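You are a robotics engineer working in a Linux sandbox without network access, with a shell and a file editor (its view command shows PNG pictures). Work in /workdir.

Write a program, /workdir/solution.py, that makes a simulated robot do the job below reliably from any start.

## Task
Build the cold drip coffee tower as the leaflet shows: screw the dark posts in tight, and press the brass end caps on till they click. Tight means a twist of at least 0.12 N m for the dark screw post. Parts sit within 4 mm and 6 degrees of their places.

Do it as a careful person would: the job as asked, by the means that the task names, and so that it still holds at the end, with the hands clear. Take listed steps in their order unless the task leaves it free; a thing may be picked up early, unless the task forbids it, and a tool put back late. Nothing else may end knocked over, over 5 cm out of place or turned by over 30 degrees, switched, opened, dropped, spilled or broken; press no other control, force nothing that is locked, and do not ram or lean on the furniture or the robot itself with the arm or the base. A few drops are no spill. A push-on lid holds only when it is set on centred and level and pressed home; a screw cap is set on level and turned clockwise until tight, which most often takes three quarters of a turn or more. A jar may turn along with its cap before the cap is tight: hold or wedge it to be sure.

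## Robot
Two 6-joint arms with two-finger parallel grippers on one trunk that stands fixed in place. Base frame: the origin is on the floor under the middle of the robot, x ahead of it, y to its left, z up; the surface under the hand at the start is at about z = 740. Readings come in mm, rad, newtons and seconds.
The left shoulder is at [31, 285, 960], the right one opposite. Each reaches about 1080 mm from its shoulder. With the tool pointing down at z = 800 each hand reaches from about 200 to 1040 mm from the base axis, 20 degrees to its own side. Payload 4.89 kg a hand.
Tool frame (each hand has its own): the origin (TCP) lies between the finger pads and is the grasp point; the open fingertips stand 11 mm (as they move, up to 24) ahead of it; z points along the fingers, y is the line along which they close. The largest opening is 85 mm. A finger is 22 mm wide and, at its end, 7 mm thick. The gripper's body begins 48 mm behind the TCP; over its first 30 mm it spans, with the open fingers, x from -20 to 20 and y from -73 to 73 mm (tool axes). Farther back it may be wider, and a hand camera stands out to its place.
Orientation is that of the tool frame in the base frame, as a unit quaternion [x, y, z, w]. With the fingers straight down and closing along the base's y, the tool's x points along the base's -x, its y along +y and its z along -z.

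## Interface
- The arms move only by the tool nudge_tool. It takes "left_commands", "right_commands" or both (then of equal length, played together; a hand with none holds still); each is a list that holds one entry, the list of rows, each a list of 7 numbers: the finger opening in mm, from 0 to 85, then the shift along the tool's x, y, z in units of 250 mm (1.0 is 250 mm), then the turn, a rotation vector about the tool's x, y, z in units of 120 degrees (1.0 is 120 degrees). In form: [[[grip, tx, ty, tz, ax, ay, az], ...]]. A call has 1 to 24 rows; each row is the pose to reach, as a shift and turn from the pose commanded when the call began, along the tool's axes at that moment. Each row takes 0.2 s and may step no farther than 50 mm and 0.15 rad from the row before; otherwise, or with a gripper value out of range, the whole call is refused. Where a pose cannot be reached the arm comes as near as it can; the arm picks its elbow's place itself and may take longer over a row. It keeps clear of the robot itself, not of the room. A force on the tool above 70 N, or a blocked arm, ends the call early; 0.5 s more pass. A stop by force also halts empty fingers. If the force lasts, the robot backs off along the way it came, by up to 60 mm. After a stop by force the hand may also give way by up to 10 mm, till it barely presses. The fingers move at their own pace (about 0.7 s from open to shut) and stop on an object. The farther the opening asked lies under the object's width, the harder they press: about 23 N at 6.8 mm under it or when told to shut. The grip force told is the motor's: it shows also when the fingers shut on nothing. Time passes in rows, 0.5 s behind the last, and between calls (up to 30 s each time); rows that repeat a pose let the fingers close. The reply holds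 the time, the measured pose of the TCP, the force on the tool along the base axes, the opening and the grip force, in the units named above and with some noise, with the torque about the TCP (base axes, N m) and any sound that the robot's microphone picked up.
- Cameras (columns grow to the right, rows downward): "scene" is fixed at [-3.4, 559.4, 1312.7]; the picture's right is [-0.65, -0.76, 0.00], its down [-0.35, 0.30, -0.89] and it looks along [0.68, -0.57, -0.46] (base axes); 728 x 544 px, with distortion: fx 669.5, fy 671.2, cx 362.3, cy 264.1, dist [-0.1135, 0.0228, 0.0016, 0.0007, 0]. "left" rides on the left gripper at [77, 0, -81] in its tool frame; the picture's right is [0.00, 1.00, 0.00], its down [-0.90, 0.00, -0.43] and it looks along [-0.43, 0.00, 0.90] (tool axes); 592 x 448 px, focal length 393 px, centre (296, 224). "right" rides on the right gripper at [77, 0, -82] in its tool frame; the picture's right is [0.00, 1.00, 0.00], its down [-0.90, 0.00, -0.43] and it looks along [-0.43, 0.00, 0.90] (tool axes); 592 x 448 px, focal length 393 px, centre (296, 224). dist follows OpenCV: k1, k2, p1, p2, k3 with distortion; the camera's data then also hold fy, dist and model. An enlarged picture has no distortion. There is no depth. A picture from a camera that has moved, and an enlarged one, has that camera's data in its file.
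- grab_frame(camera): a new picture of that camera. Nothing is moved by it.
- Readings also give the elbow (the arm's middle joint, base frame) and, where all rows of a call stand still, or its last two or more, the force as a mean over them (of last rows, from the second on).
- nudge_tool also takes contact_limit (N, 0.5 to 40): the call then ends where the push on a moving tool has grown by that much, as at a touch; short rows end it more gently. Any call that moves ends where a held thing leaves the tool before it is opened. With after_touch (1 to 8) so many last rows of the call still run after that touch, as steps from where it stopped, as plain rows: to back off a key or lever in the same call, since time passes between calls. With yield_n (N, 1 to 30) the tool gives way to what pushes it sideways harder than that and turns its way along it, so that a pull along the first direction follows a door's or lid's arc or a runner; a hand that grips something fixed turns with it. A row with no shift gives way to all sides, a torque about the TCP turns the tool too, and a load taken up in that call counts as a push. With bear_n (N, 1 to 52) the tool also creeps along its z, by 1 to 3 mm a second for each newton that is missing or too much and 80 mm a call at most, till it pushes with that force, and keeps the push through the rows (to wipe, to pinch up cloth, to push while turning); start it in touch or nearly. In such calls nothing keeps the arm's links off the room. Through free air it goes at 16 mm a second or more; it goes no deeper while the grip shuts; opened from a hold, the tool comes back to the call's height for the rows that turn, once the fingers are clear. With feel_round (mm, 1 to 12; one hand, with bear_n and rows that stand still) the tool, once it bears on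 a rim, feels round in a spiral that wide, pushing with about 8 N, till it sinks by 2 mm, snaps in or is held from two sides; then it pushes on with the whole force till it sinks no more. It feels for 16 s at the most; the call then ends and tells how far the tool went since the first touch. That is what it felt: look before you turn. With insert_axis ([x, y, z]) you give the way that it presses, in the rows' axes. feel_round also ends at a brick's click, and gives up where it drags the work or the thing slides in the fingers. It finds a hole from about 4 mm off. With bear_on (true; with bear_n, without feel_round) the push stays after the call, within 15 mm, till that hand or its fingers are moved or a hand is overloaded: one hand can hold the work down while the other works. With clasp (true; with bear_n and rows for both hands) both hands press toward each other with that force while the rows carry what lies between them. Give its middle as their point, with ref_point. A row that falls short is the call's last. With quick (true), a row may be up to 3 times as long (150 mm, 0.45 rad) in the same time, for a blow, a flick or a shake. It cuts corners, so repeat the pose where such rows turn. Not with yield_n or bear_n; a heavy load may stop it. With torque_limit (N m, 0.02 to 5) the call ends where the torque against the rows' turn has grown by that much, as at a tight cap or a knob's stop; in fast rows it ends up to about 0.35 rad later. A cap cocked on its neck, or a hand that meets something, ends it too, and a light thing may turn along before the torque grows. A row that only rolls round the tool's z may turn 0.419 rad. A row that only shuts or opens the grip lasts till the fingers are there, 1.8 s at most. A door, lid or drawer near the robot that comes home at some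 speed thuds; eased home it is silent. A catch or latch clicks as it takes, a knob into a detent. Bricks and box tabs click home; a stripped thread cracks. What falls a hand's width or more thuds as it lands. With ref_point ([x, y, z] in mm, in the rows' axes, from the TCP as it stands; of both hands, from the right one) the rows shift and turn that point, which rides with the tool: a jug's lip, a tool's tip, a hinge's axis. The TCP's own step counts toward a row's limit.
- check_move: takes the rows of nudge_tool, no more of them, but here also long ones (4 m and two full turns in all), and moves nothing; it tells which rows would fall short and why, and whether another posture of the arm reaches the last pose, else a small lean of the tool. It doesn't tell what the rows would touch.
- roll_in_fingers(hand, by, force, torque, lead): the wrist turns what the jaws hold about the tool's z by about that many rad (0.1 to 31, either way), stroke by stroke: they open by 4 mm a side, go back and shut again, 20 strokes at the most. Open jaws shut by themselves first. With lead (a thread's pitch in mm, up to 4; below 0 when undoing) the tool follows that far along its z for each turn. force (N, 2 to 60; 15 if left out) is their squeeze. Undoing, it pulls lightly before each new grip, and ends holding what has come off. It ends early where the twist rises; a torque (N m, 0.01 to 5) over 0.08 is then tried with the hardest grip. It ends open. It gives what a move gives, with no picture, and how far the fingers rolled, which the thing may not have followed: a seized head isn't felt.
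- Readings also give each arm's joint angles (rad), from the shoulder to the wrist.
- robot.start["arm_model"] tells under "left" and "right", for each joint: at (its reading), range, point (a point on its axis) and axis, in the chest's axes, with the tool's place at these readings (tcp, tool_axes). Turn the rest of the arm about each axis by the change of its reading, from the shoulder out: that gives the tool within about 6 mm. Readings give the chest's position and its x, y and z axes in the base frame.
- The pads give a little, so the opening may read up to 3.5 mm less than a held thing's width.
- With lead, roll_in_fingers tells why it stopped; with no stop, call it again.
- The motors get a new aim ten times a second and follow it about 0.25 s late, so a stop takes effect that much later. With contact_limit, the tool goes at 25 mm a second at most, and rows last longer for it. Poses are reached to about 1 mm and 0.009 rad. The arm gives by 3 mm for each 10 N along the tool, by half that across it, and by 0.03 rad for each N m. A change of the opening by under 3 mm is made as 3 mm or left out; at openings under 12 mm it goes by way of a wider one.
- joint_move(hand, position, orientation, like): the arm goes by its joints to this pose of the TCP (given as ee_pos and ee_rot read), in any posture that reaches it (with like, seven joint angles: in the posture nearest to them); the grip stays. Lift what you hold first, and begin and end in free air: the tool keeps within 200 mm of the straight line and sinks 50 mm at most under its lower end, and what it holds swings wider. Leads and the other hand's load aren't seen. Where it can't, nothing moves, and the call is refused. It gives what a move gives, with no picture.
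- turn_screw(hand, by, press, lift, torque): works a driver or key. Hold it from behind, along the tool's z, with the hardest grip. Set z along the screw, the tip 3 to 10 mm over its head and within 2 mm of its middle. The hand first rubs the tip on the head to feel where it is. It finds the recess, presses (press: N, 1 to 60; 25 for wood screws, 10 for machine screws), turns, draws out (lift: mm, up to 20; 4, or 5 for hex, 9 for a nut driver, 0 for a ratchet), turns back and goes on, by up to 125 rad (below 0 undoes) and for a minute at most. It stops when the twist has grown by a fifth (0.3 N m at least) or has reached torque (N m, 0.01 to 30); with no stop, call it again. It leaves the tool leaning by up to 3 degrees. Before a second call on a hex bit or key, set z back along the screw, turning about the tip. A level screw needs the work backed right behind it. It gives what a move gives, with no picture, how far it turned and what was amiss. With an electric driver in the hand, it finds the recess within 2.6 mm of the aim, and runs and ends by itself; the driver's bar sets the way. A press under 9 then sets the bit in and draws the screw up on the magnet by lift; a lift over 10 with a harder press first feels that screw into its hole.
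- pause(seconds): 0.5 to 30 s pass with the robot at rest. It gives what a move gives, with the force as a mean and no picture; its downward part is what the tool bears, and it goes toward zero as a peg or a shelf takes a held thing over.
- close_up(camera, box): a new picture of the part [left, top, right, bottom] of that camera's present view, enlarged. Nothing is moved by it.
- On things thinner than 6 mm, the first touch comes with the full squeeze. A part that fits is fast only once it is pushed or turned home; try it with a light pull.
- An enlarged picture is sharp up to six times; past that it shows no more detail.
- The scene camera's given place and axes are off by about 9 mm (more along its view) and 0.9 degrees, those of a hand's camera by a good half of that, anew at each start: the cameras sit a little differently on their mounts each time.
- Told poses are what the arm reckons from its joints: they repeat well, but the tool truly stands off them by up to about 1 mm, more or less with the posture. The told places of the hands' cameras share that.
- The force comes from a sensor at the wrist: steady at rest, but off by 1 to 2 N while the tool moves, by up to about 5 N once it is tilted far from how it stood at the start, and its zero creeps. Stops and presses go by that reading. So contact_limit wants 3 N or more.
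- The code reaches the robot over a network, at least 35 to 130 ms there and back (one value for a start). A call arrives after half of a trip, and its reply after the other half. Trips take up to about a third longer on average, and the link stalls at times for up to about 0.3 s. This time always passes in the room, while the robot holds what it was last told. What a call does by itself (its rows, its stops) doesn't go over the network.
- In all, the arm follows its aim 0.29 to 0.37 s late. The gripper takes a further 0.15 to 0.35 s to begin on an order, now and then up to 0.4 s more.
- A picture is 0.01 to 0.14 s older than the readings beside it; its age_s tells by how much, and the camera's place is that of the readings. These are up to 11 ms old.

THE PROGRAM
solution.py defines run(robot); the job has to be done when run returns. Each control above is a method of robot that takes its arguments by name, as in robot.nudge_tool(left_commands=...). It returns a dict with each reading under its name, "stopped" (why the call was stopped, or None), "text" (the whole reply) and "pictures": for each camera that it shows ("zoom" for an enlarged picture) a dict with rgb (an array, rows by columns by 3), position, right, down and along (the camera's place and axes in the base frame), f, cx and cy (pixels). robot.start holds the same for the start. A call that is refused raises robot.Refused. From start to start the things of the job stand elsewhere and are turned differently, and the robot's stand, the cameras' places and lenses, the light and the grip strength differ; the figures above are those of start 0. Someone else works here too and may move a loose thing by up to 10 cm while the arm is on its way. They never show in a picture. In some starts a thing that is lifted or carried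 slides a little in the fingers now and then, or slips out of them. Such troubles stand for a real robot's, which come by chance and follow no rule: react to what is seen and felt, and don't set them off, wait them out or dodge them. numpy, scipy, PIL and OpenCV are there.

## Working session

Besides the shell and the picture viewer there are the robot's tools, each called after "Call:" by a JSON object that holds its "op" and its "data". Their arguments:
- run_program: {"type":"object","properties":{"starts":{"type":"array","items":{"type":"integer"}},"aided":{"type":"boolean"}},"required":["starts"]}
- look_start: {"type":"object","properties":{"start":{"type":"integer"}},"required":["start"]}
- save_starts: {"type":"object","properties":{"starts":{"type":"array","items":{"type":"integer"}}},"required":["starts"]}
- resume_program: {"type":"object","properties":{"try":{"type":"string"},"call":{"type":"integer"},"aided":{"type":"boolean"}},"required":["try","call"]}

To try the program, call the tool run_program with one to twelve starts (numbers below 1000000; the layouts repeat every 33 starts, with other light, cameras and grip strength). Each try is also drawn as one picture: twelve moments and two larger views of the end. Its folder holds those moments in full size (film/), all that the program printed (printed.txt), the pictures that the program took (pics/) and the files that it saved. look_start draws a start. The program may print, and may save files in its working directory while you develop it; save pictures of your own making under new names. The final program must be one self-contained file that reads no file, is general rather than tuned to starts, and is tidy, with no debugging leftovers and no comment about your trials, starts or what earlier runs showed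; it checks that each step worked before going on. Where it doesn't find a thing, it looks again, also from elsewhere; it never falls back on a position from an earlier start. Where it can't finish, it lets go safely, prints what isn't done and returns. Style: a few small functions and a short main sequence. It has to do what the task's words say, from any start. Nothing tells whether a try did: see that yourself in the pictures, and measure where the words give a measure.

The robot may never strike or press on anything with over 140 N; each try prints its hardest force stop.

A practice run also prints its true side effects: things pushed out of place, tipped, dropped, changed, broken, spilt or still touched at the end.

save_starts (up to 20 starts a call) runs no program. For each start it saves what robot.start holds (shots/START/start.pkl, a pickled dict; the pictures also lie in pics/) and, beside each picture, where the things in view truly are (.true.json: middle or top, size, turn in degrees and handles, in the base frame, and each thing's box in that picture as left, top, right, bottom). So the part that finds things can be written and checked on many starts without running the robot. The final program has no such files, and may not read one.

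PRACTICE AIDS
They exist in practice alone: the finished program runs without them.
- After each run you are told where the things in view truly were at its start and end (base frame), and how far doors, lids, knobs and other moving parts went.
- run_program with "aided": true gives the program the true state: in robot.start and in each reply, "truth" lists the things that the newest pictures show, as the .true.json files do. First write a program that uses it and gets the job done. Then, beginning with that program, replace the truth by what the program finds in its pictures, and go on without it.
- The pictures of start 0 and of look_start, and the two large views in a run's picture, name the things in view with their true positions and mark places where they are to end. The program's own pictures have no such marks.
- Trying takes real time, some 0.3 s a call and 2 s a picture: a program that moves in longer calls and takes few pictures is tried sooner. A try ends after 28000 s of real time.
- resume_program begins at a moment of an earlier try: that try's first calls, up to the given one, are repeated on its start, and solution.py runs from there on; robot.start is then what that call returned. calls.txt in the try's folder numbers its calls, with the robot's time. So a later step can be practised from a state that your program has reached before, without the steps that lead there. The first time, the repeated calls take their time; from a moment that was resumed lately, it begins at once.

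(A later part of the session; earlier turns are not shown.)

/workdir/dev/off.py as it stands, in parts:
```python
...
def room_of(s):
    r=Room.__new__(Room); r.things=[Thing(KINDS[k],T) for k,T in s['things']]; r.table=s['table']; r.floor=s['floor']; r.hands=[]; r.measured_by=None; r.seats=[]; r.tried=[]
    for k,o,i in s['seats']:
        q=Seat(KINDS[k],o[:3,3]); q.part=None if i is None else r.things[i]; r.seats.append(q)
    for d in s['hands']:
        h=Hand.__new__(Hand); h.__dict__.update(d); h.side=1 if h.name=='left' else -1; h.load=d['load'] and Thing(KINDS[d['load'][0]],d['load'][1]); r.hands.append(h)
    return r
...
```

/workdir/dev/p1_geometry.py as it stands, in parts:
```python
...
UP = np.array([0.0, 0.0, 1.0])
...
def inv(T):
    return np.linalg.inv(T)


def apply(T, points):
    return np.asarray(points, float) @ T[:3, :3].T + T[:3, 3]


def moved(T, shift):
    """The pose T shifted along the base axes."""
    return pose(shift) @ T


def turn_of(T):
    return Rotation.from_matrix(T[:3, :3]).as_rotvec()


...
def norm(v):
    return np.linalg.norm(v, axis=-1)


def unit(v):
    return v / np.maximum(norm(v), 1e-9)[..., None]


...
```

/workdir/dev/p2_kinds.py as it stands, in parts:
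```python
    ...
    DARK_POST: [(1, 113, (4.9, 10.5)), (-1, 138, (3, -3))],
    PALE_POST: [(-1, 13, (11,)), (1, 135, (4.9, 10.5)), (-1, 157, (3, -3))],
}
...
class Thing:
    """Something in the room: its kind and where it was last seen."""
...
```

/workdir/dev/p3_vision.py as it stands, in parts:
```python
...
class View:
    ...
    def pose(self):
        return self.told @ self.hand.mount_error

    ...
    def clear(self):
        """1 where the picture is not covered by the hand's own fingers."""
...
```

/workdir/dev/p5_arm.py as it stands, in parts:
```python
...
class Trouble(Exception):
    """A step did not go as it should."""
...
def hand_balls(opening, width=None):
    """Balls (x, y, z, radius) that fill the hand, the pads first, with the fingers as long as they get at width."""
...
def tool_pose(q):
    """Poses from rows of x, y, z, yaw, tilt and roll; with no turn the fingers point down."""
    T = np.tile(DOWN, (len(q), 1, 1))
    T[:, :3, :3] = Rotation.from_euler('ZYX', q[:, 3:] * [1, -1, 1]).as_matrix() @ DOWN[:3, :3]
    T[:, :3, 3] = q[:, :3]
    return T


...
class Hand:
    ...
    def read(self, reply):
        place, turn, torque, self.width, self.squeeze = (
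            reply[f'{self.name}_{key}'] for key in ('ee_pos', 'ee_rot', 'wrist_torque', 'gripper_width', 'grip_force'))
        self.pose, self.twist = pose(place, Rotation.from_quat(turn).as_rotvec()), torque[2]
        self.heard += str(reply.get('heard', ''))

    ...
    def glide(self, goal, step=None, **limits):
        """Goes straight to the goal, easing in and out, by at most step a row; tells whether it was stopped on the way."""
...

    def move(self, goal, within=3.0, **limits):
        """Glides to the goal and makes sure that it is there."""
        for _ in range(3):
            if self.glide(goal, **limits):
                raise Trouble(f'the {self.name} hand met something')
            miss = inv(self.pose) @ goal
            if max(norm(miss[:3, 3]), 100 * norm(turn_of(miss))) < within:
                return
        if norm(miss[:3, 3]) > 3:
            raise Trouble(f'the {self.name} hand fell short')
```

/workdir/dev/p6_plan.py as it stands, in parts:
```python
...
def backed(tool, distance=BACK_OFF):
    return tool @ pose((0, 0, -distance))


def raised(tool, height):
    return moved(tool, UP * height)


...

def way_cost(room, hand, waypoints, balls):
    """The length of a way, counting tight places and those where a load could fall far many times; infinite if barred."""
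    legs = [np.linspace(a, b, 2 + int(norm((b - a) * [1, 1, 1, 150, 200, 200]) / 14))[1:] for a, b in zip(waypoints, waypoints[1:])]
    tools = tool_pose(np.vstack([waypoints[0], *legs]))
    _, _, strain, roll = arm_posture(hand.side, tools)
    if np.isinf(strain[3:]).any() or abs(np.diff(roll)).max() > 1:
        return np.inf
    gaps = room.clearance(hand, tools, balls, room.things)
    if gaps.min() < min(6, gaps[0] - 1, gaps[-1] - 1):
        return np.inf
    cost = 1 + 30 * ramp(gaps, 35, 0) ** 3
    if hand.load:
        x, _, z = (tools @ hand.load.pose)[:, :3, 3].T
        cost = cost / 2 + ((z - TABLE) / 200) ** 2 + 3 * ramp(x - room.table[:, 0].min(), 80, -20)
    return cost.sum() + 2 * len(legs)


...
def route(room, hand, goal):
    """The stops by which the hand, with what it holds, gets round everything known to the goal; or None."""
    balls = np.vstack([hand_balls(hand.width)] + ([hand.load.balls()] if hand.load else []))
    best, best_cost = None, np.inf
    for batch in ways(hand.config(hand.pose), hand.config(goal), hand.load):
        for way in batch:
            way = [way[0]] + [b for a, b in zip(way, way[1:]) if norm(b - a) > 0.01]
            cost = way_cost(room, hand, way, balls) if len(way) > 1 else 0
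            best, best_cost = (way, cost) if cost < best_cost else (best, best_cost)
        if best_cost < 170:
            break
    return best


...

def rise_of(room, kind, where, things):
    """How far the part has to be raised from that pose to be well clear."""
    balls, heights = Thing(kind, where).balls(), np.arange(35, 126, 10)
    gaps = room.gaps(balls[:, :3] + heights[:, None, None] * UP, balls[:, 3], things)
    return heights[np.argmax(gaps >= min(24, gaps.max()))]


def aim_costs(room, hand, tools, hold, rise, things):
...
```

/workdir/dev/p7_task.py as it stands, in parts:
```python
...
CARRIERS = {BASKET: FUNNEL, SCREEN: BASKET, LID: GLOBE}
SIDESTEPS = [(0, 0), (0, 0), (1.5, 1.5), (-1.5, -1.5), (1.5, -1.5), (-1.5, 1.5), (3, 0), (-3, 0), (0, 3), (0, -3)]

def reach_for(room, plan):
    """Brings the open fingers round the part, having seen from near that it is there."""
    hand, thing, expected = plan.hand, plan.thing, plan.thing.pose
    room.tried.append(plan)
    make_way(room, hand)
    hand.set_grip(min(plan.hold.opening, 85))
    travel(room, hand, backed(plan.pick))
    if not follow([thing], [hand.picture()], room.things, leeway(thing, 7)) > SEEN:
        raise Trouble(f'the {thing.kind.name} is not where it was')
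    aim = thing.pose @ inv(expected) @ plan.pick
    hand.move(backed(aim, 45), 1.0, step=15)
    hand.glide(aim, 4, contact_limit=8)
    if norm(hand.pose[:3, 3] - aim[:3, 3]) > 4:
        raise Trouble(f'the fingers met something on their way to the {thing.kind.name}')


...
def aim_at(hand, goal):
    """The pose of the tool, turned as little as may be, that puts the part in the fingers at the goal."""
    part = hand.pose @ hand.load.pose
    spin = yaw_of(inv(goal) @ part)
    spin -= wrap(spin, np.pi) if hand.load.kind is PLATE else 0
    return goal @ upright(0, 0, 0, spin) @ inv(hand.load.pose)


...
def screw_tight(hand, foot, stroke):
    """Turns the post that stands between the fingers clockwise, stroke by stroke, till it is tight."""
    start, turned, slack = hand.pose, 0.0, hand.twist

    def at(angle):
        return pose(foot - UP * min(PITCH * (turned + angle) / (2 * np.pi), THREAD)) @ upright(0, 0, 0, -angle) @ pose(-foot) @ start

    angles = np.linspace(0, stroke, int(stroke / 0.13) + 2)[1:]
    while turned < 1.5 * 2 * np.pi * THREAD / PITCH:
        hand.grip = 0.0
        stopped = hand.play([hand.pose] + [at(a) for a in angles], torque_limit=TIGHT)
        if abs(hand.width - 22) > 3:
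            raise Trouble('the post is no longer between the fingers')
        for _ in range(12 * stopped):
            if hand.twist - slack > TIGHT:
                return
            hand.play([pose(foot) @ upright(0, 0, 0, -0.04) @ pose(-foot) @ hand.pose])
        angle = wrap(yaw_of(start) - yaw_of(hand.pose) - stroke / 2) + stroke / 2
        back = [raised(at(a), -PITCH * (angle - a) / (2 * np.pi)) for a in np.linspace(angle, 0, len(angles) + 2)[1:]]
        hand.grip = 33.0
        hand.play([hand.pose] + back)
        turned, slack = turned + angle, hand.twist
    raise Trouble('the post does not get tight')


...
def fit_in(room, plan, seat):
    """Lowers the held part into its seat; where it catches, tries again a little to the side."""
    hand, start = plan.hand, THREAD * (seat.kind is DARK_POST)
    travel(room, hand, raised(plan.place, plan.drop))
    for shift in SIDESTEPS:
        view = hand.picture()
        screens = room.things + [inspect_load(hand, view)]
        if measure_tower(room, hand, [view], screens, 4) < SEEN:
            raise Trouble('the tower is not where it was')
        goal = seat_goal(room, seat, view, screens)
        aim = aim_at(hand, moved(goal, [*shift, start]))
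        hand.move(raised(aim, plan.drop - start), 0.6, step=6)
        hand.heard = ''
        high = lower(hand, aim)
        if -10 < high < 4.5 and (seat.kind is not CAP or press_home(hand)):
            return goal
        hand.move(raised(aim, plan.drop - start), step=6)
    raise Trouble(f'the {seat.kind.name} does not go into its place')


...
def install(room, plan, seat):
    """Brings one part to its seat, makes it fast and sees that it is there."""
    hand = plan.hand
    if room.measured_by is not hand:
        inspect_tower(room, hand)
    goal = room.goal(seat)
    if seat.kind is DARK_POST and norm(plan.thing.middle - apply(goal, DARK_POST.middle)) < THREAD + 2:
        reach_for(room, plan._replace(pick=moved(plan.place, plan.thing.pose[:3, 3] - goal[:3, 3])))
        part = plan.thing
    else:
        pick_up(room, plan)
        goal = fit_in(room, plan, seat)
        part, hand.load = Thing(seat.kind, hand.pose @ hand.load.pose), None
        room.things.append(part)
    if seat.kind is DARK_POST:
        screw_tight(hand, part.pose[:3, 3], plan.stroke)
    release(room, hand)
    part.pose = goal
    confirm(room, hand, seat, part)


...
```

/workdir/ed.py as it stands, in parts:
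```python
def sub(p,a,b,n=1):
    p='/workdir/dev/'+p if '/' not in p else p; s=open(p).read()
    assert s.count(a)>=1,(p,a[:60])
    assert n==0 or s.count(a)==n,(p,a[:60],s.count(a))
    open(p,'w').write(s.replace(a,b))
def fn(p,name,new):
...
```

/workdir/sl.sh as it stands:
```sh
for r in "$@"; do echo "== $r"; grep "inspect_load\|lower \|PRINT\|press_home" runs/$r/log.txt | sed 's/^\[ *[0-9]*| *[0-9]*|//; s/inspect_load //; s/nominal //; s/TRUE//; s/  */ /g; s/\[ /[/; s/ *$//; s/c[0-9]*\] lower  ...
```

```bash
cd /workdir; python - <<'E'
from ed import *
sub('p2_kinds.py',"(-1, 13, (11,))","(-1, 14, (11,))")
sub('p6_plan.py',"def way_cost(room",'''def hanging(part):
    """Balls that fill the part, and the room below it that it would take up after sliding in the fingers."""
    balls = part.balls()
    return np.vstack([balls, balls - [0, 0, max(8, part.kind.height / 5), 0]])


def way_cost(room''')
sub('p6_plan.py',"""    balls = np.vstack([hand_balls(hand.width)] + ([hand.load.balls()] if hand.load else []))
""","""    balls = hand_balls(hand.width)
    if hand.load:
        load = hanging(Thing(hand.load.kind, hand.pose @ hand.load.pose))
        balls = np.vstack([balls, np.c_[apply(inv(hand.pose), load[:, :3]), load[:, 3]]])
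""")
fn('p6_plan.py','rise_of','''
def rise_of(room, kind, where, things):
    """How far the part has to be raised from that pose to be well clear."""
    balls, heights = hanging(Thing(kind, where)), np.arange(35, 136, 10)
    gaps = room.gaps(balls[:, :3] + heights[:, None, None] * UP, balls[:, 3], things)
    return heights[np.argmax(gaps >= min(15, gaps.max() - 1))]
''')
fn('p6_plan.py','travel','''
def travel(room, hand, goal, feel=0.0):
    """Takes the hand to the goal; over the last feel mm it goes slowly and stops at a touch."""
    stops = route(room, hand, goal)
    if stops is None:
        raise Trouble(f'the {hand.name} hand has no free way')
    if feel and len(stops) > 1:
        stops[-1] = stops[-1] + (stops[-2] - stops[-1]) * min(1, feel / max(norm((stops[-2] - stops[-1])[:3]), 1))
    for stop in stops[1:]:
        hand.move(tool_pose(stop[None])[0], 5.0)
    if feel:
        hand.move(goal, 5.0, step=5, contact_limit=12)
''')
sub('p7_task.py',"    travel(room, hand, backed(plan.pick))\n    if not follow","    travel(room, hand, backed(plan.pick), feel=50)\n    if not follow")
sub('p7_task.py',"    hand.move(backed(aim, 45), 1.0, step=15)\n","    hand.move(backed(aim, 45), 1.0, step=5, contact_limit=12)\n")
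fn('p5_arm.py','move','''
    def move(self, goal, within=3.0, **limits):
        """Glides to the goal and makes sure that it is there; where it meets something, it draws back."""
        start, force = self.pose, self.force
        for _ in range(3):
            if self.glide(goal, **limits) or norm(self.force - force) > 14:
                self.glide(moved(self.pose, 30 * unit((start - self.pose)[:3, 3])), 6)
                raise Trouble(f'the {self.name} hand met something')
            miss = inv(self.pose) @ goal
            if max(norm(miss[:3, 3]), 100 * norm(turn_of(miss))) < within:
                return
        if norm(miss[:3, 3]) > 3:
            raise Trouble(f'the {self.name} hand fell short')
''')
sub('p5_arm.py',"""        place, turn, torque, self.width, self.squeeze = (
            reply[f'{self.name}_{key}'] for key in ('ee_pos', 'ee_rot', 'wrist_torque', 'gripper_width', 'grip_force'))
        self.pose, self.twist = pose(place, Rotation.from_quat(turn).as_rotvec()), torque[2]
""","""        keys = 'ee_pos', 'ee_rot', 'ft_force', 'wrist_torque', 'gripper_width', 'grip_force'
        place, turn, force, torque, self.width, self.squeeze = (reply[f'{self.name}_{key}'] for key in keys)
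        self.pose, self.force, self.twist = pose(place, Rotation.from_quat(turn).as_rotvec()), np.array(force), torque[2]
""")
sub('p5_arm.py',"""        start, force = self.pose, self.force
        for _ in range(3):
            if self.glide(goal, **limits) or norm(self.force - force) > 14:""","""        start, force = self.pose, norm(self.force)
        for _ in range(3):
            if self.glide(goal, **limits) or norm(self.force) > force + 14:""")
sub('p7_task.py',"SIDESTEPS = [(0, 0), (0, 0), (1.5, 1.5), (-1.5, -1.5), (1.5, -1.5), (-1.5, 1.5), (3, 0), (-3, 0), (0, 3), (0, -3)]",
"SIDESTEPS = [(0, 0), (0, 0), (2, 0), (-2, 0), (0, 2), (0, -2), (4, 0), (-4, 0), *product((2.5, -2.5), repeat=2), (6, 0), (-6, 0)]")
sub('p7_task.py',"    for shift in SIDESTEPS:\n","    for ahead, aside in SIDESTEPS:\n")
sub('p7_task.py',"        aim = aim_at(hand, moved(goal, [*shift, start]))\n","""        closing = hand.pose[:3, 1] * [1, 1, 0]
        aim = aim_at(hand, moved(goal, ahead * np.cross(UP, closing) + aside * closing + start * UP))
""")
sub('p7_task.py',"""        back = [raised(at(a)""","""        start = raised(start, -max(hand.slide, 0) * (turned == 0))
        back = [raised(at(a)""")
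sub('p7_task.py',"        part = plan.thing\n","        part, hand.slide = plan.thing, 0.0\n")
sub('off.py',"h.side=1 if h.name=='left' else -1;","h.side=1 if h.name=='left' else -1; h.force=np.zeros(3);")
E
./mk.sh; (python dev/t_plan.py 19 31 0 2>&1 | cut -c1-300 >/tmp/a.txt & python dev/t_plan.py 20 15 10v 2>&1 | cut -c1-300 > /tmp/b.txt; wait); cat /tmp/a.txt /tmp/b.txt
```

```text
1721 solution.py
19 (836.9 -51.4 740.0 y6.3 t0.0) dar2.6 dar3.1 dar1.8 dar1.2 car0.9 pla0.7 fun0.2 bas2.3 scr3.6 pal1.4 pal0.9 pal0.6 pal0.2 pla2.0 cap3.7 cap3.9 cap3.5 cap3.6 glo3.2 lid3.2 71s
31 (877.5 -123.6 740.0 y-16.0 t0.0) aside funnel(848.8 -308.9 756.0 y93.3 t0.0) dar3.3 dar3.3 dar2.2 dar2.9 car0.9 pla0.7 fun0.3 bas2.3 scr4.5 pal1.5 pal2.3 pal0.8 pal0.8 pla2.6 cap4.2 cap3.7 cap3.6 cap3.6 glo3.2 lid3.2 62s
0 (781.9 -123.2 740.0 y0.7 t0.0) dar1.5 dar1.9 dar1.4 dar1.2 car0.8 pla0.4 fun0.8 bas2.3 scr3.5 pal0.2 pal0.2 pal0.6 pal0.2 pla0.5 cap2.9 cap3.1 cap3.4 cap2.9 glo2.3 lid2.7 73s
20 (689.3 -20.4 740.0 y-17.8 t0.0) aside funnel(825.7 -177.7 756.0 y-90.2 t0.0) dar1.5 dar1.7 dar1.4 dar1.5 car0.9 pla0.4 fun0.0 bas2.3 scr3.5 pal0.2 pal0.2 pal0.4 pal0.8 pla0.5 cap2.9 cap2.9 cap2.8 cap2.8 glo2.4 lid2.7 67s
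15 (666.3 4.7 740.0 y-13.1 t0.0) dar1.5 dar1.5 dar1.4 dar1.2 car0.8 pla0.4 fun2.9 bas2.3 scr3.5 pal0.1 pal0.2 pal0.1 pal0.0 pla0.5 cap2.9 cap2.9 cap2.8 cap2.9 glo3.3 lid2.7 78s
dark post 2.7 r w22 hc0.0 pick (875 68 847 y62 t30) lift 55 place (915 -108 847 y73 t30) drop 55 stroke 1.8  | 4.4s 0.1s legs 4
dark post 2.8 r w22 hc0.0 pick (856 119 853 y47 t30) lift 55 place (894 -24 853 y73 t30) drop 55 stroke 1.8  | 5.4s 0.1s legs 6
dark post 2.4 l w22 hc0.0 pick (824 232 844 y-28 t15) lift 55 place (772 -139 844 y13 t15) drop 55 stroke 1.8  | 3.7s 0.1s legs 5
dark post 1.2 l w22 hc0.0 pick (843 177 858 y-13 t0) lift 55 place (755 -50 858 y-2 t0) drop 55 stroke 2.6  | 0.8s 0.1s legs 4
carafe    0.8 r w64 hc0.4 pick (935 -546 781 y-15 t15) lift 35 place (834 -78 797 y13 t15) drop 35 stroke 0.0  | 0.4s 0.2s legs 5
plate     0.5 r w42 hc0.0 pick (672 125 767 y93 t0) lift 35 place (844 -118 878 y13 t0) drop 55 stroke 0.0  | 0.9s 0.8s legs 7
funnel    5.6 r w56 hc0.7 pick (849 -183 804 y143 t11) lift 35 place (825 -83 926 y28 t60) drop 55 stroke 0.0  | 5.9s 1.1s legs 6
basket    2.3 r w48 hc2.0 pick (610 -476 817 y-15 t15) lift 35 place (833 -79 956 y13 t15) drop 85 stroke 0.0  | 4.0s 1.3s legs 5
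screen    3.6 r w12 hc3.2 pick (848 -548 779 y-15 t15) lift 35 place (831 -79 978 y13 t15) drop 35 stroke 0.0  | 1.3s 0.8s legs 5
pale post 1.8 r w22 hc0.0 pick (928 85 883 y32 t30) lift 55 place (910 -109 998 y28 t30) drop 65 stroke 0.0  | 4.2s 0.4s legs 5
pale post 0.9 l w22 hc0.0 pick (878 249 873 y-13 t30) lift 55 place (890 -15 988 y-32 t30) drop 65 stroke 0.0  | 2.7s 0.6s legs 5
pale post 0.8 l w22 hc0.0 pick (895 196 873 y-13 t30) lift 55 place (770 -135 988 y-32 t30) drop 65 stroke 0.0  | 2.5s 0.6s legs 4
pale post 0.2 l w22 hc0.0 pick (916 141 878 y-13 t15) lift 55 place (754 -50 993 y-32 t15) drop 65 stroke 0.0  | 1.2s 0.4s legs 6
plate     1.7 r w72 hc1.0 pick (613 -256 761 y5 t0) lift 35 place (780 -91 1018 y103 t0) drop 45 stroke 0.0  | 1.7s 1.8s legs 6
cap       3.6 r w22 hc2.4 pick (646 337 770 y45 t30) lift 35 place (910 -107 1051 y13 t30) drop 35 stroke 0.0  | 5.6s 1.3s legs 6
cap       3.6 r w22 hc2.4 pick (727 294 770 y45 t30) lift 35 place (890 -21 1051 y28 t30) drop 35 stroke 0.0  | 4.4s 0.8s legs 6
cap       2.9 r w22 hc2.6 pick (597 269 771 y45 t15) lift 35 place (772 -139 1052 y13 t15) drop 35 stroke 0.0  | 4.4s 1.2s legs 5
cap       2.9 l w22 hc2.6 pick (750 198 771 y0 t15) lift 35 place (752 -49 1052 y-17 t15) drop 35 stroke 0.0  | 2.7s 1.2s legs 5
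globe     3.1 r w54 hc2.0 pick (602 -94 872 y30 t15) lift 45 place (833 -79 1112 y28 t15) drop 65 stroke 0.0  | 2.7s 2.3s legs 4
lid       3.2 r w22 hc2.4 pick (709 -521 780 y-15 t30) lift 35 place (827 -82 1138 y28 t30) drop 35 stroke 0.0  | 1.9s 1.6s legs 5
10 (834.9 -78.2 740.0 y12.8 t0.0) dar2.7 dar2.8 dar2.4 dar1.2 car0.8 pla0.5 fun5.6 bas2.3 scr3.6 pal1.8 pal0.9 pal0.8 pal0.2 pla1.7 cap3.6 cap3.6 cap2.9 cap2.9 glo3.1 lid3.2 87s
```

Call:
{"op": "run_program", "data": {"starts": [19,31,23,8,14,20,7,22], "aided": true}}

```text
start 19: the program ran to its end; ended at 1975 s after 676 calls; force stops 0; side effects: none; picture: runs/020_start19/film.png
truly, at the start (base frame, mm): drip tower base middle [837.0, -52.0, 750.0], turned 6.0 degrees; pale long post middle [873.0, 285.0, 838.0], turned -81.0 degrees; pale long post middle [882.0, 229.0, 838.0], turned -81.0 degrees; pale long post middle [890.0, 174.0, 838.0], turned -81.0 degrees; pale long post middle [899.0, 119.0, 838.0], turned -81.0 degrees; tower plate middle [682.0, 141.0, 759.0], turned -87.0 degrees; tower plate middle [721.0, -270.0, 759.0], turned -78.0 degrees; coffee carafe middle [864.0, -428.0, 778.0], turned -84.0 degrees; glass funnel middle [667.0, -84.0, 783.0], turned 161.0 degrees; coffee basket middle [711.0, -438.0, 775.0], turned -161.0 degrees; drip screen middle [901.0, -517.0, 751.0], turned 14.0 degrees; water globe middle [985.0, -322.0, 803.0], turned -177.0 degrees; globe lid middle [586.0, -475.0, 757.0], turned -107.0 degrees; dark screw post middle [813.0, 275.0, 821.0], turned -81.0 degrees; brass end cap middle [723.0, 315.0, 752.0], turned 27.0 degrees; dark screw post middle [822.0, 220.0, 821.0], turned -81.0 degrees
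truly, at the end (base frame, mm): drip tower base middle [834.0, -51.0, 750.0], turned 7.0 degrees; pale long post middle [899.0, 3.0, 954.0], turned -98.0 degrees; pale long post middle [768.0, -105.0, 954.0], turned -96.0 degrees; pale long post middle [756.0, -16.0, 954.0], turned -98.0 degrees; pale long post middle [910.0, -86.0, 954.0], turned -98.0 degrees; tower plate middle [833.0, -51.0, 1015.0], turned -173.0 degrees; tower plate middle [833.0, -50.0, 870.0], turned 7.0 degrees; coffee carafe middle [833.0, -50.0, 794.0], turned -31.0 degrees; glass funnel middle [833.0, -50.0, 888.0], turned 154.0 degrees; coffee basket middle [833.0, -50.0, 914.0], turned -123.0 degrees; drip screen middle [833.0, -50.0, 951.0], turned 37.0 degrees; water globe middle [832.0, -50.0, 1043.0], turned -155.0 degrees; globe lid middle [832.0, -51.0, 1116.0], turned -69.0 degrees; dark screw post middle [756.0, -15.0, 821.0], turned -90.0 degrees; brass end cap middle [911.0, -86.0, 1033.0], turned 6.0 degrees; dark screw post middle [768.0, -105.0, 821.0], turned -95.0 degrees
The tower is built.

start 31: the program ran to its end; ended at 2159 s after 732 calls; force stops 0; side effects: none; picture: runs/020_start31/film.png
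truly, at the start (base frame, mm): drip tower base middle [877.0, -123.0, 750.0], turned 164.0 degrees; pale long post middle [978.0, 236.0, 838.0], turned -110.0 degrees; pale long post middle [959.0, 183.0, 838.0], turned -110.0 degrees; pale long post middle [940.0, 131.0, 838.0], turned -110.0 degrees; pale long post middle [921.0, 78.0, 838.0], turned -110.0 degrees; tower plate middle [711.0, 113.0, 759.0], turned -81.0 degrees; tower plate middle [670.0, -311.0, 759.0], turned -96.0 degrees; coffee carafe middle [913.0, -518.0, 778.0], turned 64.0 degrees; glass funnel middle [865.0, -133.0, 799.0], turned 3.0 degrees; coffee basket middle [720.0, -469.0, 775.0], turned 143.0 degrees; drip screen middle [948.0, -335.0, 751.0], turned -49.0 degrees; water globe middle [854.0, -397.0, 811.0], turned -87.0 degrees; globe lid middle [662.0, -631.0, 757.0], turned -130.0 degrees; dark screw post middle [922.0, 256.0, 821.0], turned -110.0 degrees; brass end cap middle [656.0, 261.0, 752.0], turned -108.0 degrees; dark screw post middle [903.0, 204.0, 821.0], turned -110.0 degrees
truly, at the end (base frame, mm): drip tower base middle [870.0, -122.0, 750.0], turned 159.0 degrees; pale long post middle [786.0, -138.0, 954.0], turned -141.0 degrees; pale long post middle [819.0, -54.0, 954.0], turned -125.0 degrees; pale long post middle [921.0, -190.0, 954.0], turned -126.0 degrees; pale long post middle [953.0, -106.0, 954.0], turned -127.0 degrees; tower plate middle [869.0, -122.0, 1015.0], turned -21.0 degrees; tower plate middle [869.0, -122.0, 870.0], turned -21.0 degrees; coffee carafe middle [868.0, -123.0, 794.0], turned 56.0 degrees; glass funnel middle [870.0, -122.0, 888.0], turned -32.0 degrees; coffee basket middle [870.0, -123.0, 914.0], turned -179.0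 degrees; drip screen middle [869.0, -123.0, 951.0], turned -26.0 degrees; water globe middle [868.0, -122.0, 1043.0], turned -66.0 degrees; globe lid middle [868.0, -123.0, 1116.0], turned -92.0 degrees; dark screw post middle [787.0, -138.0, 821.0], turned -104.0 degrees; brass end cap middle [953.0, -106.0, 1033.0], turned -130.0 degrees; dark screw post middle [819.0, -54.0, 821.0], turned -106.0 degrees
The tower is built.

start 23: the program ran to its end; ended at 2276 s after 840 calls; force stops 0; side effects: none; picture: runs/020_start23/film.png
truly, at the start (base frame, mm): drip tower base middle [560.0, -54.0, 750.0], turned -89.0 degrees; pale long post middle [838.0, 170.0, 838.0], turned -127.0 degrees; pale long post middle [804.0, 126.0, 838.0], turned -127.0 degrees; pale long post middle [770.0, 81.0, 838.0], turned -127.0 degrees; pale long post middle [736.0, 37.0, 838.0], turned -127.0 degrees; tower plate middle [545.0, 169.0, 759.0], turned -88.0 degrees; tower plate middle [586.0, -264.0, 759.0], turned -85.0 degrees; coffee carafe middle [674.0, -551.0, 778.0], turned -145.0 degrees; glass funnel middle [797.0, -103.0, 783.0], turned 22.0 degrees; coffee basket middle [578.0, -423.0, 775.0], turned 169.0 degrees; drip screen middle [557.0, -578.0, 751.0], turned -55.0 degrees; water globe middle [809.0, -468.0, 803.0], turned 156.0 degrees; globe lid middle [484.0, -420.0, 757.0], turned 177.0 degrees; dark screw post middle [790.0, 206.0, 821.0], turned -127.0 degrees; brass end cap middle [497.0, 352.0, 752.0], turned -112.0 degrees; dark screw post middle [756.0, 162.0, 821.0], turned -127.0 degrees
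truly, at the end (base frame, mm): drip tower base middle [558.0, -51.0, 750.0], turned -90.0 degrees; pale long post middle [603.0, 22.0, 954.0], turned -149.0 degrees; pale long post middle [513.0, 22.0, 954.0], turned -151.0 degrees; pale long post middle [513.0, -123.0, 954.0], turned -151.0 degrees; pale long post middle [603.0, -123.0, 954.0], turned -135.0 degrees; tower plate middle [559.0, -50.0, 870.0], turned -90.0 degrees; tower plate middle [558.0, -51.0, 1015.0], turned -90.0 degrees; coffee carafe middle [559.0, -50.0, 794.0], turned -103.0 degrees; glass funnel middle [559.0, -50.0, 888.0], turned 36.0 degrees; coffee basket middle [559.0, -50.0, 914.0], turned -146.0 degrees; drip screen middle [559.0, -50.0, 951.0], turned 6.0 degrees; water globe middle [559.0, -50.0, 1043.0], turned -155.0 degrees; globe lid middle [559.0, -49.0, 1116.0], turned -137.0 degrees; dark screw post middle [513.0, 21.0, 821.0], turned -114.0 degrees; brass end cap middle [513.0, -123.0, 1033.0], turned -162.0 degrees; dark screw post middle [513.0, -123.0, 821.0], turned -144.0 degrees
Trouble: the plate does not go into its place.
Trouble: the part slipped out of the fingers.
The tower is built.

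start 8: the program ran to its end; ended at 2241 s after 789 calls; force stops 0; side effects: none; picture: runs/020_start8/film.png
truly, at the start (base frame, mm): drip tower base middle [788.0, 20.0, 750.0], turned -16.0 degrees; pale long post middle [882.0, 340.0, 838.0], turned -84.0 degrees; pale long post middle [888.0, 284.0, 838.0], turned -84.0 degrees; pale long post middle [893.0, 228.0, 838.0], turned -84.0 degrees; pale long post middle [899.0, 173.0, 838.0], turned -84.0 degrees; tower plate middle [635.0, 229.0, 759.0], turned -87.0 degrees; tower plate middle [628.0, -199.0, 759.0], turned -88.0 degrees; coffee carafe middle [905.0, -424.0, 778.0], turned -19.0 degrees; glass funnel middle [751.0, -184.0, 770.0], turned 101.0 degrees; coffee basket middle [787.0, -378.0, 775.0], turned 98.0 degrees; drip screen middle [943.0, -258.0, 751.0], turned -57.0 degrees; water globe middle [825.0, -267.0, 811.0], turned -90.0 degrees; globe lid middle [616.0, -452.0, 757.0], turned 171.0 degrees; dark screw post middle [822.0, 334.0, 821.0], turned -84.0 degrees; brass end cap middle [616.0, 387.0, 752.0], turned -114.0 degrees; dark screw post middle [828.0, 278.0, 821.0], turned -84.0 degrees
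truly, at the end (base frame, mm): drip tower base middle [785.0, 19.0, 750.0], turned -17.0 degrees; pale long post middle [867.0, 41.0, 954.0], turned -92.0 degrees; pale long post middle [841.0, -45.0, 954.0], turned -106.0 degrees; pale long post middle [729.0, 82.0, 954.0], turned -92.0 degrees; pale long post middle [703.0, -4.0, 954.0], turned -107.0 degrees; tower plate middle [784.0, 19.0, 1015.0], turned -17.0 degrees; tower plate middle [784.0, 19.0, 870.0], turned -17.0 degrees; coffee carafe middle [784.0, 20.0, 794.0], turned 143.0 degrees; glass funnel middle [785.0, 19.0, 888.0], turned 173.0 degrees; coffee basket middle [785.0, 19.0, 914.0], turned 96.0 degrees; drip screen middle [785.0, 19.0, 951.0], turned -44.0 degrees; water globe middle [785.0, 19.0, 1043.0], turned -76.0 degrees; globe lid middle [786.0, 20.0, 1116.0], turned -147.0 degrees; dark screw post middle [703.0, -3.0, 821.0], turned -103.0 degrees; brass end cap middle [841.0, -45.0, 1033.0], turned -151.0 degrees; dark screw post middle [729.0, 83.0, 821.0], turned -100.0 degrees
Trouble: the part slipped out of the fingers.
Trouble: the fingers did not close on the cap.
The tower is built.

start 14: the program ran to its end; ended at 1970 s after 651 calls; force stops 0; side effects: none; picture: runs/020_start14/film.png
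truly, at the start (base frame, mm): drip tower base middle [739.0, -168.0, 750.0], turned -160.0 degrees; pale long post middle [860.0, 201.0, 838.0], turned -86.0 degrees; pale long post middle [864.0, 145.0, 838.0], turned -86.0 degrees; pale long post middle [867.0, 90.0, 838.0], turned -86.0 degrees; pale long post middle [871.0, 34.0, 838.0], turned -86.0 degrees; tower plate middle [650.0, 58.0, 759.0], turned -96.0 degrees; tower plate middle [622.0, -378.0, 759.0], turned -87.0 degrees; coffee carafe middle [925.0, -572.0, 778.0], turned 63.0 degrees; glass funnel middle [882.0, -292.0, 770.0], turned 27.0 degrees; coffee basket middle [941.0, -477.0, 775.0], turned 108.0 degrees; drip screen middle [692.0, -602.0, 751.0], turned -58.0 degrees; water globe middle [802.0, -469.0, 811.0], turned -73.0 degrees; globe lid middle [607.0, -526.0, 757.0], turned 98.0 degrees; dark screw post middle [800.0, 197.0, 821.0], turned -86.0 degrees; brass end cap middle [631.0, 266.0, 752.0], turned -79.0 degrees; dark screw post middle [804.0, 141.0, 821.0], turned -86.0 degrees
truly, at the end (base frame, mm): drip tower base middle [739.0, -166.0, 750.0], turned -161.0 degrees; pale long post middle [686.0, -233.0, 954.0], turned -115.0 degrees; pale long post middle [657.0, -148.0, 954.0], turned -116.0 degrees; pale long post middle [792.0, -100.0, 954.0], turned -101.0 degrees; pale long post middle [822.0, -185.0, 954.0], turned -101.0 degrees; tower plate middle [740.0, -166.0, 870.0], turned -160.0 degrees; tower plate middle [739.0, -166.0, 1015.0], turned 19.0 degrees; coffee carafe middle [740.0, -166.0, 794.0], turned 71.0 degrees; glass funnel middle [740.0, -166.0, 888.0], turned 79.0 degrees; coffee basket middle [740.0, -167.0, 914.0], turned 127.0 degrees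; drip screen middle [739.0, -167.0, 951.0], turned -23.0 degrees; water globe middle [739.0, -167.0, 1043.0], turned -55.0 degrees; globe lid middle [739.0, -167.0, 1116.0], turned 133.0 degrees; dark screw post middle [657.0, -148.0, 821.0], turned -116.0 degrees; brass end cap middle [792.0, -100.0, 1033.0], turned -107.0 degrees; dark screw post middle [686.0, -233.0, 821.0], turned -93.0 degrees
The tower is built.

start 20: the program ran to its end; ended at 2207 s after 844 calls; force stops 0; side effects: none; picture: runs/020_start20/film.png
truly, at the start (base frame, mm): drip tower base middle [689.0, -21.0, 750.0], turned 162.0 degrees; pale long post middle [908.0, 349.0, 838.0], turned -61.0 degrees; pale long post middle [935.0, 299.0, 838.0], turned -61.0 degrees; pale long post middle [962.0, 250.0, 838.0], turned -61.0 degrees; pale long post middle [988.0, 201.0, 838.0], turned -61.0 degrees; tower plate middle [698.0, 190.0, 759.0], turned -84.0 degrees; tower plate middle [624.0, -262.0, 759.0], turned -82.0 degrees; coffee carafe middle [930.0, -315.0, 778.0], turned 169.0 degrees; glass funnel middle [679.0, -23.0, 799.0], turned -50.0 degrees; coffee basket middle [859.0, -412.0, 775.0], turned 89.0 degrees; drip screen middle [697.0, -489.0, 751.0], turned 26.0 degrees; water globe middle [881.0, 42.0, 803.0], turned 42.0 degrees; globe lid middle [844.0, -524.0, 757.0], turned -143.0 degrees; dark screw post middle [855.0, 320.0, 821.0], turned -61.0 degrees; brass end cap middle [693.0, 407.0, 752.0], turned -93.0 degrees; dark screw post middle [882.0, 271.0, 821.0], turned -61.0 degrees
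truly, at the end (base frame, mm): drip tower base middle [686.0, -20.0, 750.0], turned 162.0 degrees; pale long post middle [908.0, 349.0, 838.0], turned -61.0 degrees; pale long post middle [935.0, 299.0, 838.0], turned -61.0 degrees; pale long post middle [962.0, 250.0, 838.0], turned -61.0 degrees; pale long post middle [988.0, 201.0, 838.0], turned -61.0 degrees; tower plate middle [698.0, 190.0, 759.0], turned -84.0 degrees; tower plate middle [687.0, -19.0, 870.0], turned -18.0 degrees; coffee carafe middle [686.0, -19.0, 794.0], turned -147.0 degrees; glass funnel middle [685.0, -19.0, 888.0], turned -57.0 degrees; coffee basket middle [726.0, -53.0, 899.0], turned -30.0 degrees; drip screen middle [668.0, -20.0, 943.0], turned 74.0 degrees; water globe middle [881.0, 42.0, 803.0], turned 42.0 degrees; globe lid middle [849.0, -550.0, 757.0], turned -139.0 degrees; dark screw post middle [769.0, 0.0, 821.0], turned -25.0 degrees; brass end cap middle [693.0, 407.0, 752.0], turned -93.0 degrees; dark screw post middle [741.0, -85.0, 821.0], turned 6.0 degrees
Trouble: the part slipped out of the fingers.
Trouble: the part slipped out of the fingers.
Trouble: the screen does not go into its place.
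Trouble: the screen is not seen in its place.
Trouble: no screen is to be found.
Not built in: screen, pale post, pale post, pale post, pale post, plate, cap, cap, cap, cap, globe, lid.

start 7: the program ran to its end; ended at 2377 s after 891 calls; force stops 0; side effects: none; picture: runs/020_start7/film.png
truly, at the start (base frame, mm): drip tower base middle [658.0, -96.0, 750.0], turned -22.0 degrees; pale long post middle [849.0, 227.0, 838.0], turned -92.0 degrees; pale long post middle [847.0, 171.0, 838.0], turned -92.0 degrees; pale long post middle [845.0, 115.0, 838.0], turned -92.0 degrees; pale long post middle [842.0, 59.0, 838.0], turned -92.0 degrees; tower plate middle [631.0, 123.0, 759.0], turned -103.0 degrees; tower plate middle [668.0, -324.0, 759.0], turned -89.0 degrees; coffee carafe middle [653.0, -538.0, 778.0], turned -102.0 degrees; glass funnel middle [913.0, -288.0, 783.0], turned -2.0 degrees; coffee basket middle [760.0, -506.0, 775.0], turned -12.0 degrees; drip screen middle [755.0, -584.0, 751.0], turned -75.0 degrees; water globe middle [947.0, -115.0, 803.0], turned 95.0 degrees; globe lid middle [876.0, -485.0, 757.0], turned -170.0 degrees; dark screw post middle [789.0, 229.0, 821.0], turned -92.0 degrees; brass end cap middle [730.0, 305.0, 752.0], turned -98.0 degrees; dark screw post middle [787.0, 173.0, 821.0], turned -92.0 degrees
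truly, at the end (base frame, mm): drip tower base middle [660.0, -100.0, 750.0], turned -25.0 degrees; pale long post middle [744.0, -90.0, 954.0], turned -115.0 degrees; pale long post middle [706.0, -171.0, 954.0], turned -94.0 degrees; pale long post middle [614.0, -29.0, 954.0], turned -116.0 degrees; pale long post middle [575.0, -110.0, 954.0], turned -115.0 degrees; tower plate middle [660.0, -100.0, 1015.0], turned -25.0 degrees; tower plate middle [660.0, -100.0, 870.0], turned -25.0 degrees; coffee carafe middle [659.0, -100.0, 794.0], turned -81.0 degrees; glass funnel middle [661.0, -100.0, 888.0], turned 50.0 degrees; coffee basket middle [662.0, -101.0, 914.0], turned 23.0 degrees; drip screen middle [661.0, -101.0, 951.0], turned -40.0 degrees; water globe middle [947.0, -115.0, 803.0], turned 95.0 degrees; globe lid middle [876.0, -485.0, 757.0], turned -170.0 degrees; dark screw post middle [576.0, -110.0, 821.0], turned -128.0 degrees; brass end cap middle [706.0, -171.0, 1033.0], turned -141.0 degrees; dark screw post middle [614.0, -29.0, 821.0], turned -110.0 degrees
Trouble: the part slipped out of the fingers.
Trouble: the part slipped out of the fingers.
Trouble: the fingers did not close on the cap.
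Trouble: the fingers did not close on the cap.
Trouble: the fingers did not close on the cap.
Trouble: the fingers did not close on the cap.
Trouble: the fingers did not close on the cap.
Not built in: cap, cap, globe, lid.

start 22: the program ran to its end; ended at 2302 s after 816 calls; force stops 0; side effects: none; picture: runs/020_start22/film.png
truly, at the start (base frame, mm): drip tower base middle [883.0, -9.0, 750.0], turned -90.0 degrees; pale long post middle [846.0, 320.0, 838.0], turned -88.0 degrees; pale long post middle [848.0, 264.0, 838.0], turned -88.0 degrees; pale long post middle [850.0, 208.0, 838.0], turned -88.0 degrees; pale long post middle [852.0, 152.0, 838.0], turned -88.0 degrees; tower plate middle [652.0, 223.0, 759.0], turned -92.0 degrees; tower plate middle [627.0, -247.0, 759.0], turned -86.0 degrees; coffee carafe middle [652.0, -415.0, 778.0], turned 166.0 degrees; glass funnel middle [929.0, -309.0, 783.0], turned 152.0 degrees; coffee basket middle [925.0, -163.0, 775.0], turned 119.0 degrees; drip screen middle [573.0, -415.0, 751.0], turned 4.0 degrees; water globe middle [670.0, 26.0, 803.0], turned 65.0 degrees; globe lid middle [672.0, -561.0, 757.0], turned -20.0 degrees; dark screw post middle [786.0, 317.0, 821.0], turned -88.0 degrees; brass end cap middle [744.0, 387.0, 752.0], turned -60.0 degrees; dark screw post middle [788.0, 261.0, 821.0], turned -88.0 degrees
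truly, at the end (base frame, mm): drip tower base middle [880.0, -1.0, 750.0], turned -96.0 degrees; pale long post middle [933.0, 66.0, 954.0], turned -87.0 degrees; pale long post middle [828.0, -67.0, 954.0], turned -117.0 degrees; pale long post middle [843.0, 76.0, 954.0], turned -97.0 degrees; pale long post middle [917.0, -78.0, 954.0], turned -88.0 degrees; tower plate middle [880.0, -1.0, 870.0], turned -96.0 degrees; tower plate middle [880.0, -1.0, 1015.0], turned -96.0 degrees; coffee carafe middle [880.0, -1.0, 794.0], turned -172.0 degrees; glass funnel middle [880.0, 0.0, 888.0], turned 176.0 degrees; coffee basket middle [880.0, 1.0, 914.0], turned 143.0 degrees; drip screen middle [879.0, 1.0, 951.0], turned 14.0 degrees; water globe middle [879.0, -1.0, 1043.0], turned 59.0 degrees; globe lid middle [879.0, 0.0, 1116.0], turned 35.0 degrees; dark screw post middle [844.0, 76.0, 821.0], turned -31.0 degrees; brass end cap middle [843.0, 76.0, 1033.0], turned -82.0 degrees; dark screw post middle [828.0, -67.0, 821.0], turned -101.0 degrees
Trouble: the carafe is not where it was.
The tower is built.
```

```bash
cd /workdir; ./sl.sh 020_start20 020_start7 020_start23 020_start8 020_start22 | sed 's/\[[^]]*\] t[0-9]* //g; s/slid -\?0.[05] //g'; for r in 20 7 23 8; do echo "-- $r"; grep -B1 "slipped" runs/020_start$r/log.txt | grep play | cut -c1-130; done
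```

```text
== 020_start20
c70] funnel slid 31.0 H 4.6 |91 dark post H -0.4 |150 dark post H 0.1 |210 dark post H -0.4 |262 dark post H -0.5 |321 carafe slid 4.5 H 0.2 |344 plate H 0.2 |367 funnel H 2.0 |386 PRINT Trouble: the part slipped out of the fingers. |443 basket H 0.9 |460 PRINT Trouble: the part slipped out of the fingers. |517 screen H -inf |522 screen H -inf |527 screen H -inf |533 screen H -inf |540 screen H -inf |545 screen H -inf |551 screen H -inf |556 screen H -inf |563 screen H -inf |569 screen H -inf |574 screen H -inf |581 screen H -inf |586 screen H -inf |593 screen H -inf |598 PRINT Trouble: the screen does not go into its place. |661 screen H -inf |666 screen H -inf |673 screen H -inf |680 screen H -inf |686 screen H -7.3 |694 PRINT Trouble: the screen is not seen in its place. |769 PRINT Trouble: no screen is to be found. |844 PRINT Not built in: screen, pale post, pale post, pale post, pale post, plate, cap, cap, cap, cap, globe, lid. 
== 020_start7
c70] dark post H -0.5 |122 dark post H -0.1 |174 dark post H -0.6 |227 dark post H -0.8 |281 carafe H -0.2 |302 plate H -0.3 |320 PRINT Trouble: the part slipped out of the fingers. |376 funnel H 0.6 |396 basket H 0.2 |418 screen H 0.1 |443 pale post H -0.0 |467 pale post 1.0s H -0.8 |486 pale post H -0.5 |508 pale post slid 1.0 1.1s H 0.1 |532 plate H -0.9 |550 PRINT Trouble: the part slipped out of the fingers. |599 PRINT Trouble: the fingers did not close on the cap. |657 cap H 1.3 P True |682 cap H 0.6 P True |700 PRINT Trouble: the fingers did not close on the cap. |750 PRINT Trouble: the fingers did not close on the cap. |800 PRINT Trouble: the fingers did not close on the cap. |850 PRINT Trouble: the fingers did not close on the cap. |891 PRINT Not built in: cap, cap, globe, lid. 
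== 020_start23
c71] dark post H 0.2 |124 dark post H -0.3 |176 dark post H -0.2 |229 dark post H -0.2 |284 carafe slid 4.0 H -0.4 |306 plate slid 6.5 H 18.1 |313 plate slid 6.5 H 19.8 |320 plate slid 6.5 H 22.0 |327 plate slid 6.5 H 22.4 |334 plate slid 6.5 H 22.3 |341 plate slid 6.5 H 22.1 |346 plate slid 6.5 H 22.3 |353 plate slid 6.5 H 22.0 |358 plate slid 6.5 H 22.1 |365 plate slid 6.5 H 22.2 |372 plate slid 6.5 H 22.1 |377 plate slid 6.5 H 21.9 |383 plate slid 6.5 H 21.2 |390 plate slid 7.0 H 21.3 |396 PRINT Trouble: the plate does not go into its place. |458 plate H 0.3 |480 funnel H 0.3 |500 basket H 0.1 |524 screen H 0.1 |544 pale post H -0.3 |569 pale post slid 12.5 H -1.0 |590 pale post H 0.2 |612 pale post H 0.3 |633 PRINT Trouble: the part slipped out of the fingers. |690 plate slid 2.5 H -1.4 |713 cap H 0.8 P True |739 cap H 0.9 P True |762 cap H 0.9 P True |784 cap H 1.5 P True |810 globe H 0.9 |832 lid H 0.4 |840 PRINT The tower is built. 
== 020_start8
c69] dark post H 0.0 |134 dark post H -0.8 |189 dark post H -0.7 |241 dark post H -0.7 |294 PRINT Trouble: the part slipped out of the fingers. |348 carafe H -1.7 |370 carafe slid 18.0 H 1.0 |395 plate H 0.0 |421 funnel H 2.9 |445 basket H 0.5 |470 screen H -0.6 |495 pale post H -0.1 |518 pale post slid 19.0 H -1.0 |538 pale post slid 1.5 H -1.0 |559 pale post slid 2.0 H -0.3 |580 plate slid 6.5 H -1.8 |602 cap H 0.0 P True |623 PRINT Trouble: the fingers did not close on the cap. |680 cap H 0.5 P True |704 cap H 0.4 P True |731 cap H 0.9 P True |757 globe H 0.5 |782 lid H -0.2 |789 PRINT The tower is built. 
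== 020_start22
c73] dark post H -0.2 |197 dark post H -0.3 |293 dark post H -0.3 |350 dark post H 0.3 |395 PRINT Trouble: the carafe is not where it was. |450 carafe slid -2.5 H 2.0 |472 plate H 0.1 |494 funnel H 0.8 |513 basket H -0.2 |540 screen slid 5.0 H 0.3 |565 pale post slid 1.0 H -0.1 |590 pale post slid 1.0 H -0.6 |613 pale post slid 2.0 H -1.0 |634 pale post H 0.0 |657 plate H -1.0 |679 cap H 0.6 P True |708 cap H 0.4 P True |733 cap H 0.0 P True |756 cap H 0.3 P True |782 globe H 0.1 |807 lid H 0.0 |816 PRINT The tower is built. 
-- 20
[ 844|1286|c386]   play r 8  (856.4 -411.2 899.6 y-15 t15) err [ -0.1   0.  -22.1] g44 w44.4 sq0 [-0.2, 0.3, 0.6] tw -0.03  ng lef
[ 938|1454|c460]   play r 8  (697.4 -489.3 814.4 y-15 t0) err [ 0.  -0.5 -0.2] g8 w8.8 sq0 [0.1, -0.3, 0.3] tw -0.01  ng left the 
-- 7
[ 793|1163|c320]   play r 10  (914.0 -288.9 847.9 y0 t15) err [0.6 0.3 0.2] g52 w52.8 sq1 [-0.3, -1.2, -0.9] tw 0.08  ng left the 
[1132|1706|c550]   play l 17  (709.3 387.1 830.6 y12 t15) err [ -9.1 128.8 -68.5] g19 w19.1 sq0 [-1.8, -0.9, -0.4] tw -0.01  ng le
-- 23
[1189|1784|c633]   play r 8  (544.6 -262.5 810.2 y95 t0) err [0.  0.2 0.5] g38 w37.9 sq0 [0.8, -0.6, 0.3] tw 0.0  ng left the tool
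-- 8
[ 756|1073|c294]   play r 14  (903.9 -423.6 973.1 y0 t0) err [ 0.1  0.1 -8.7] g60 w59.3 sq0 [-0.3, 0.4, 0.4] tw -0.01 thud ng left
```

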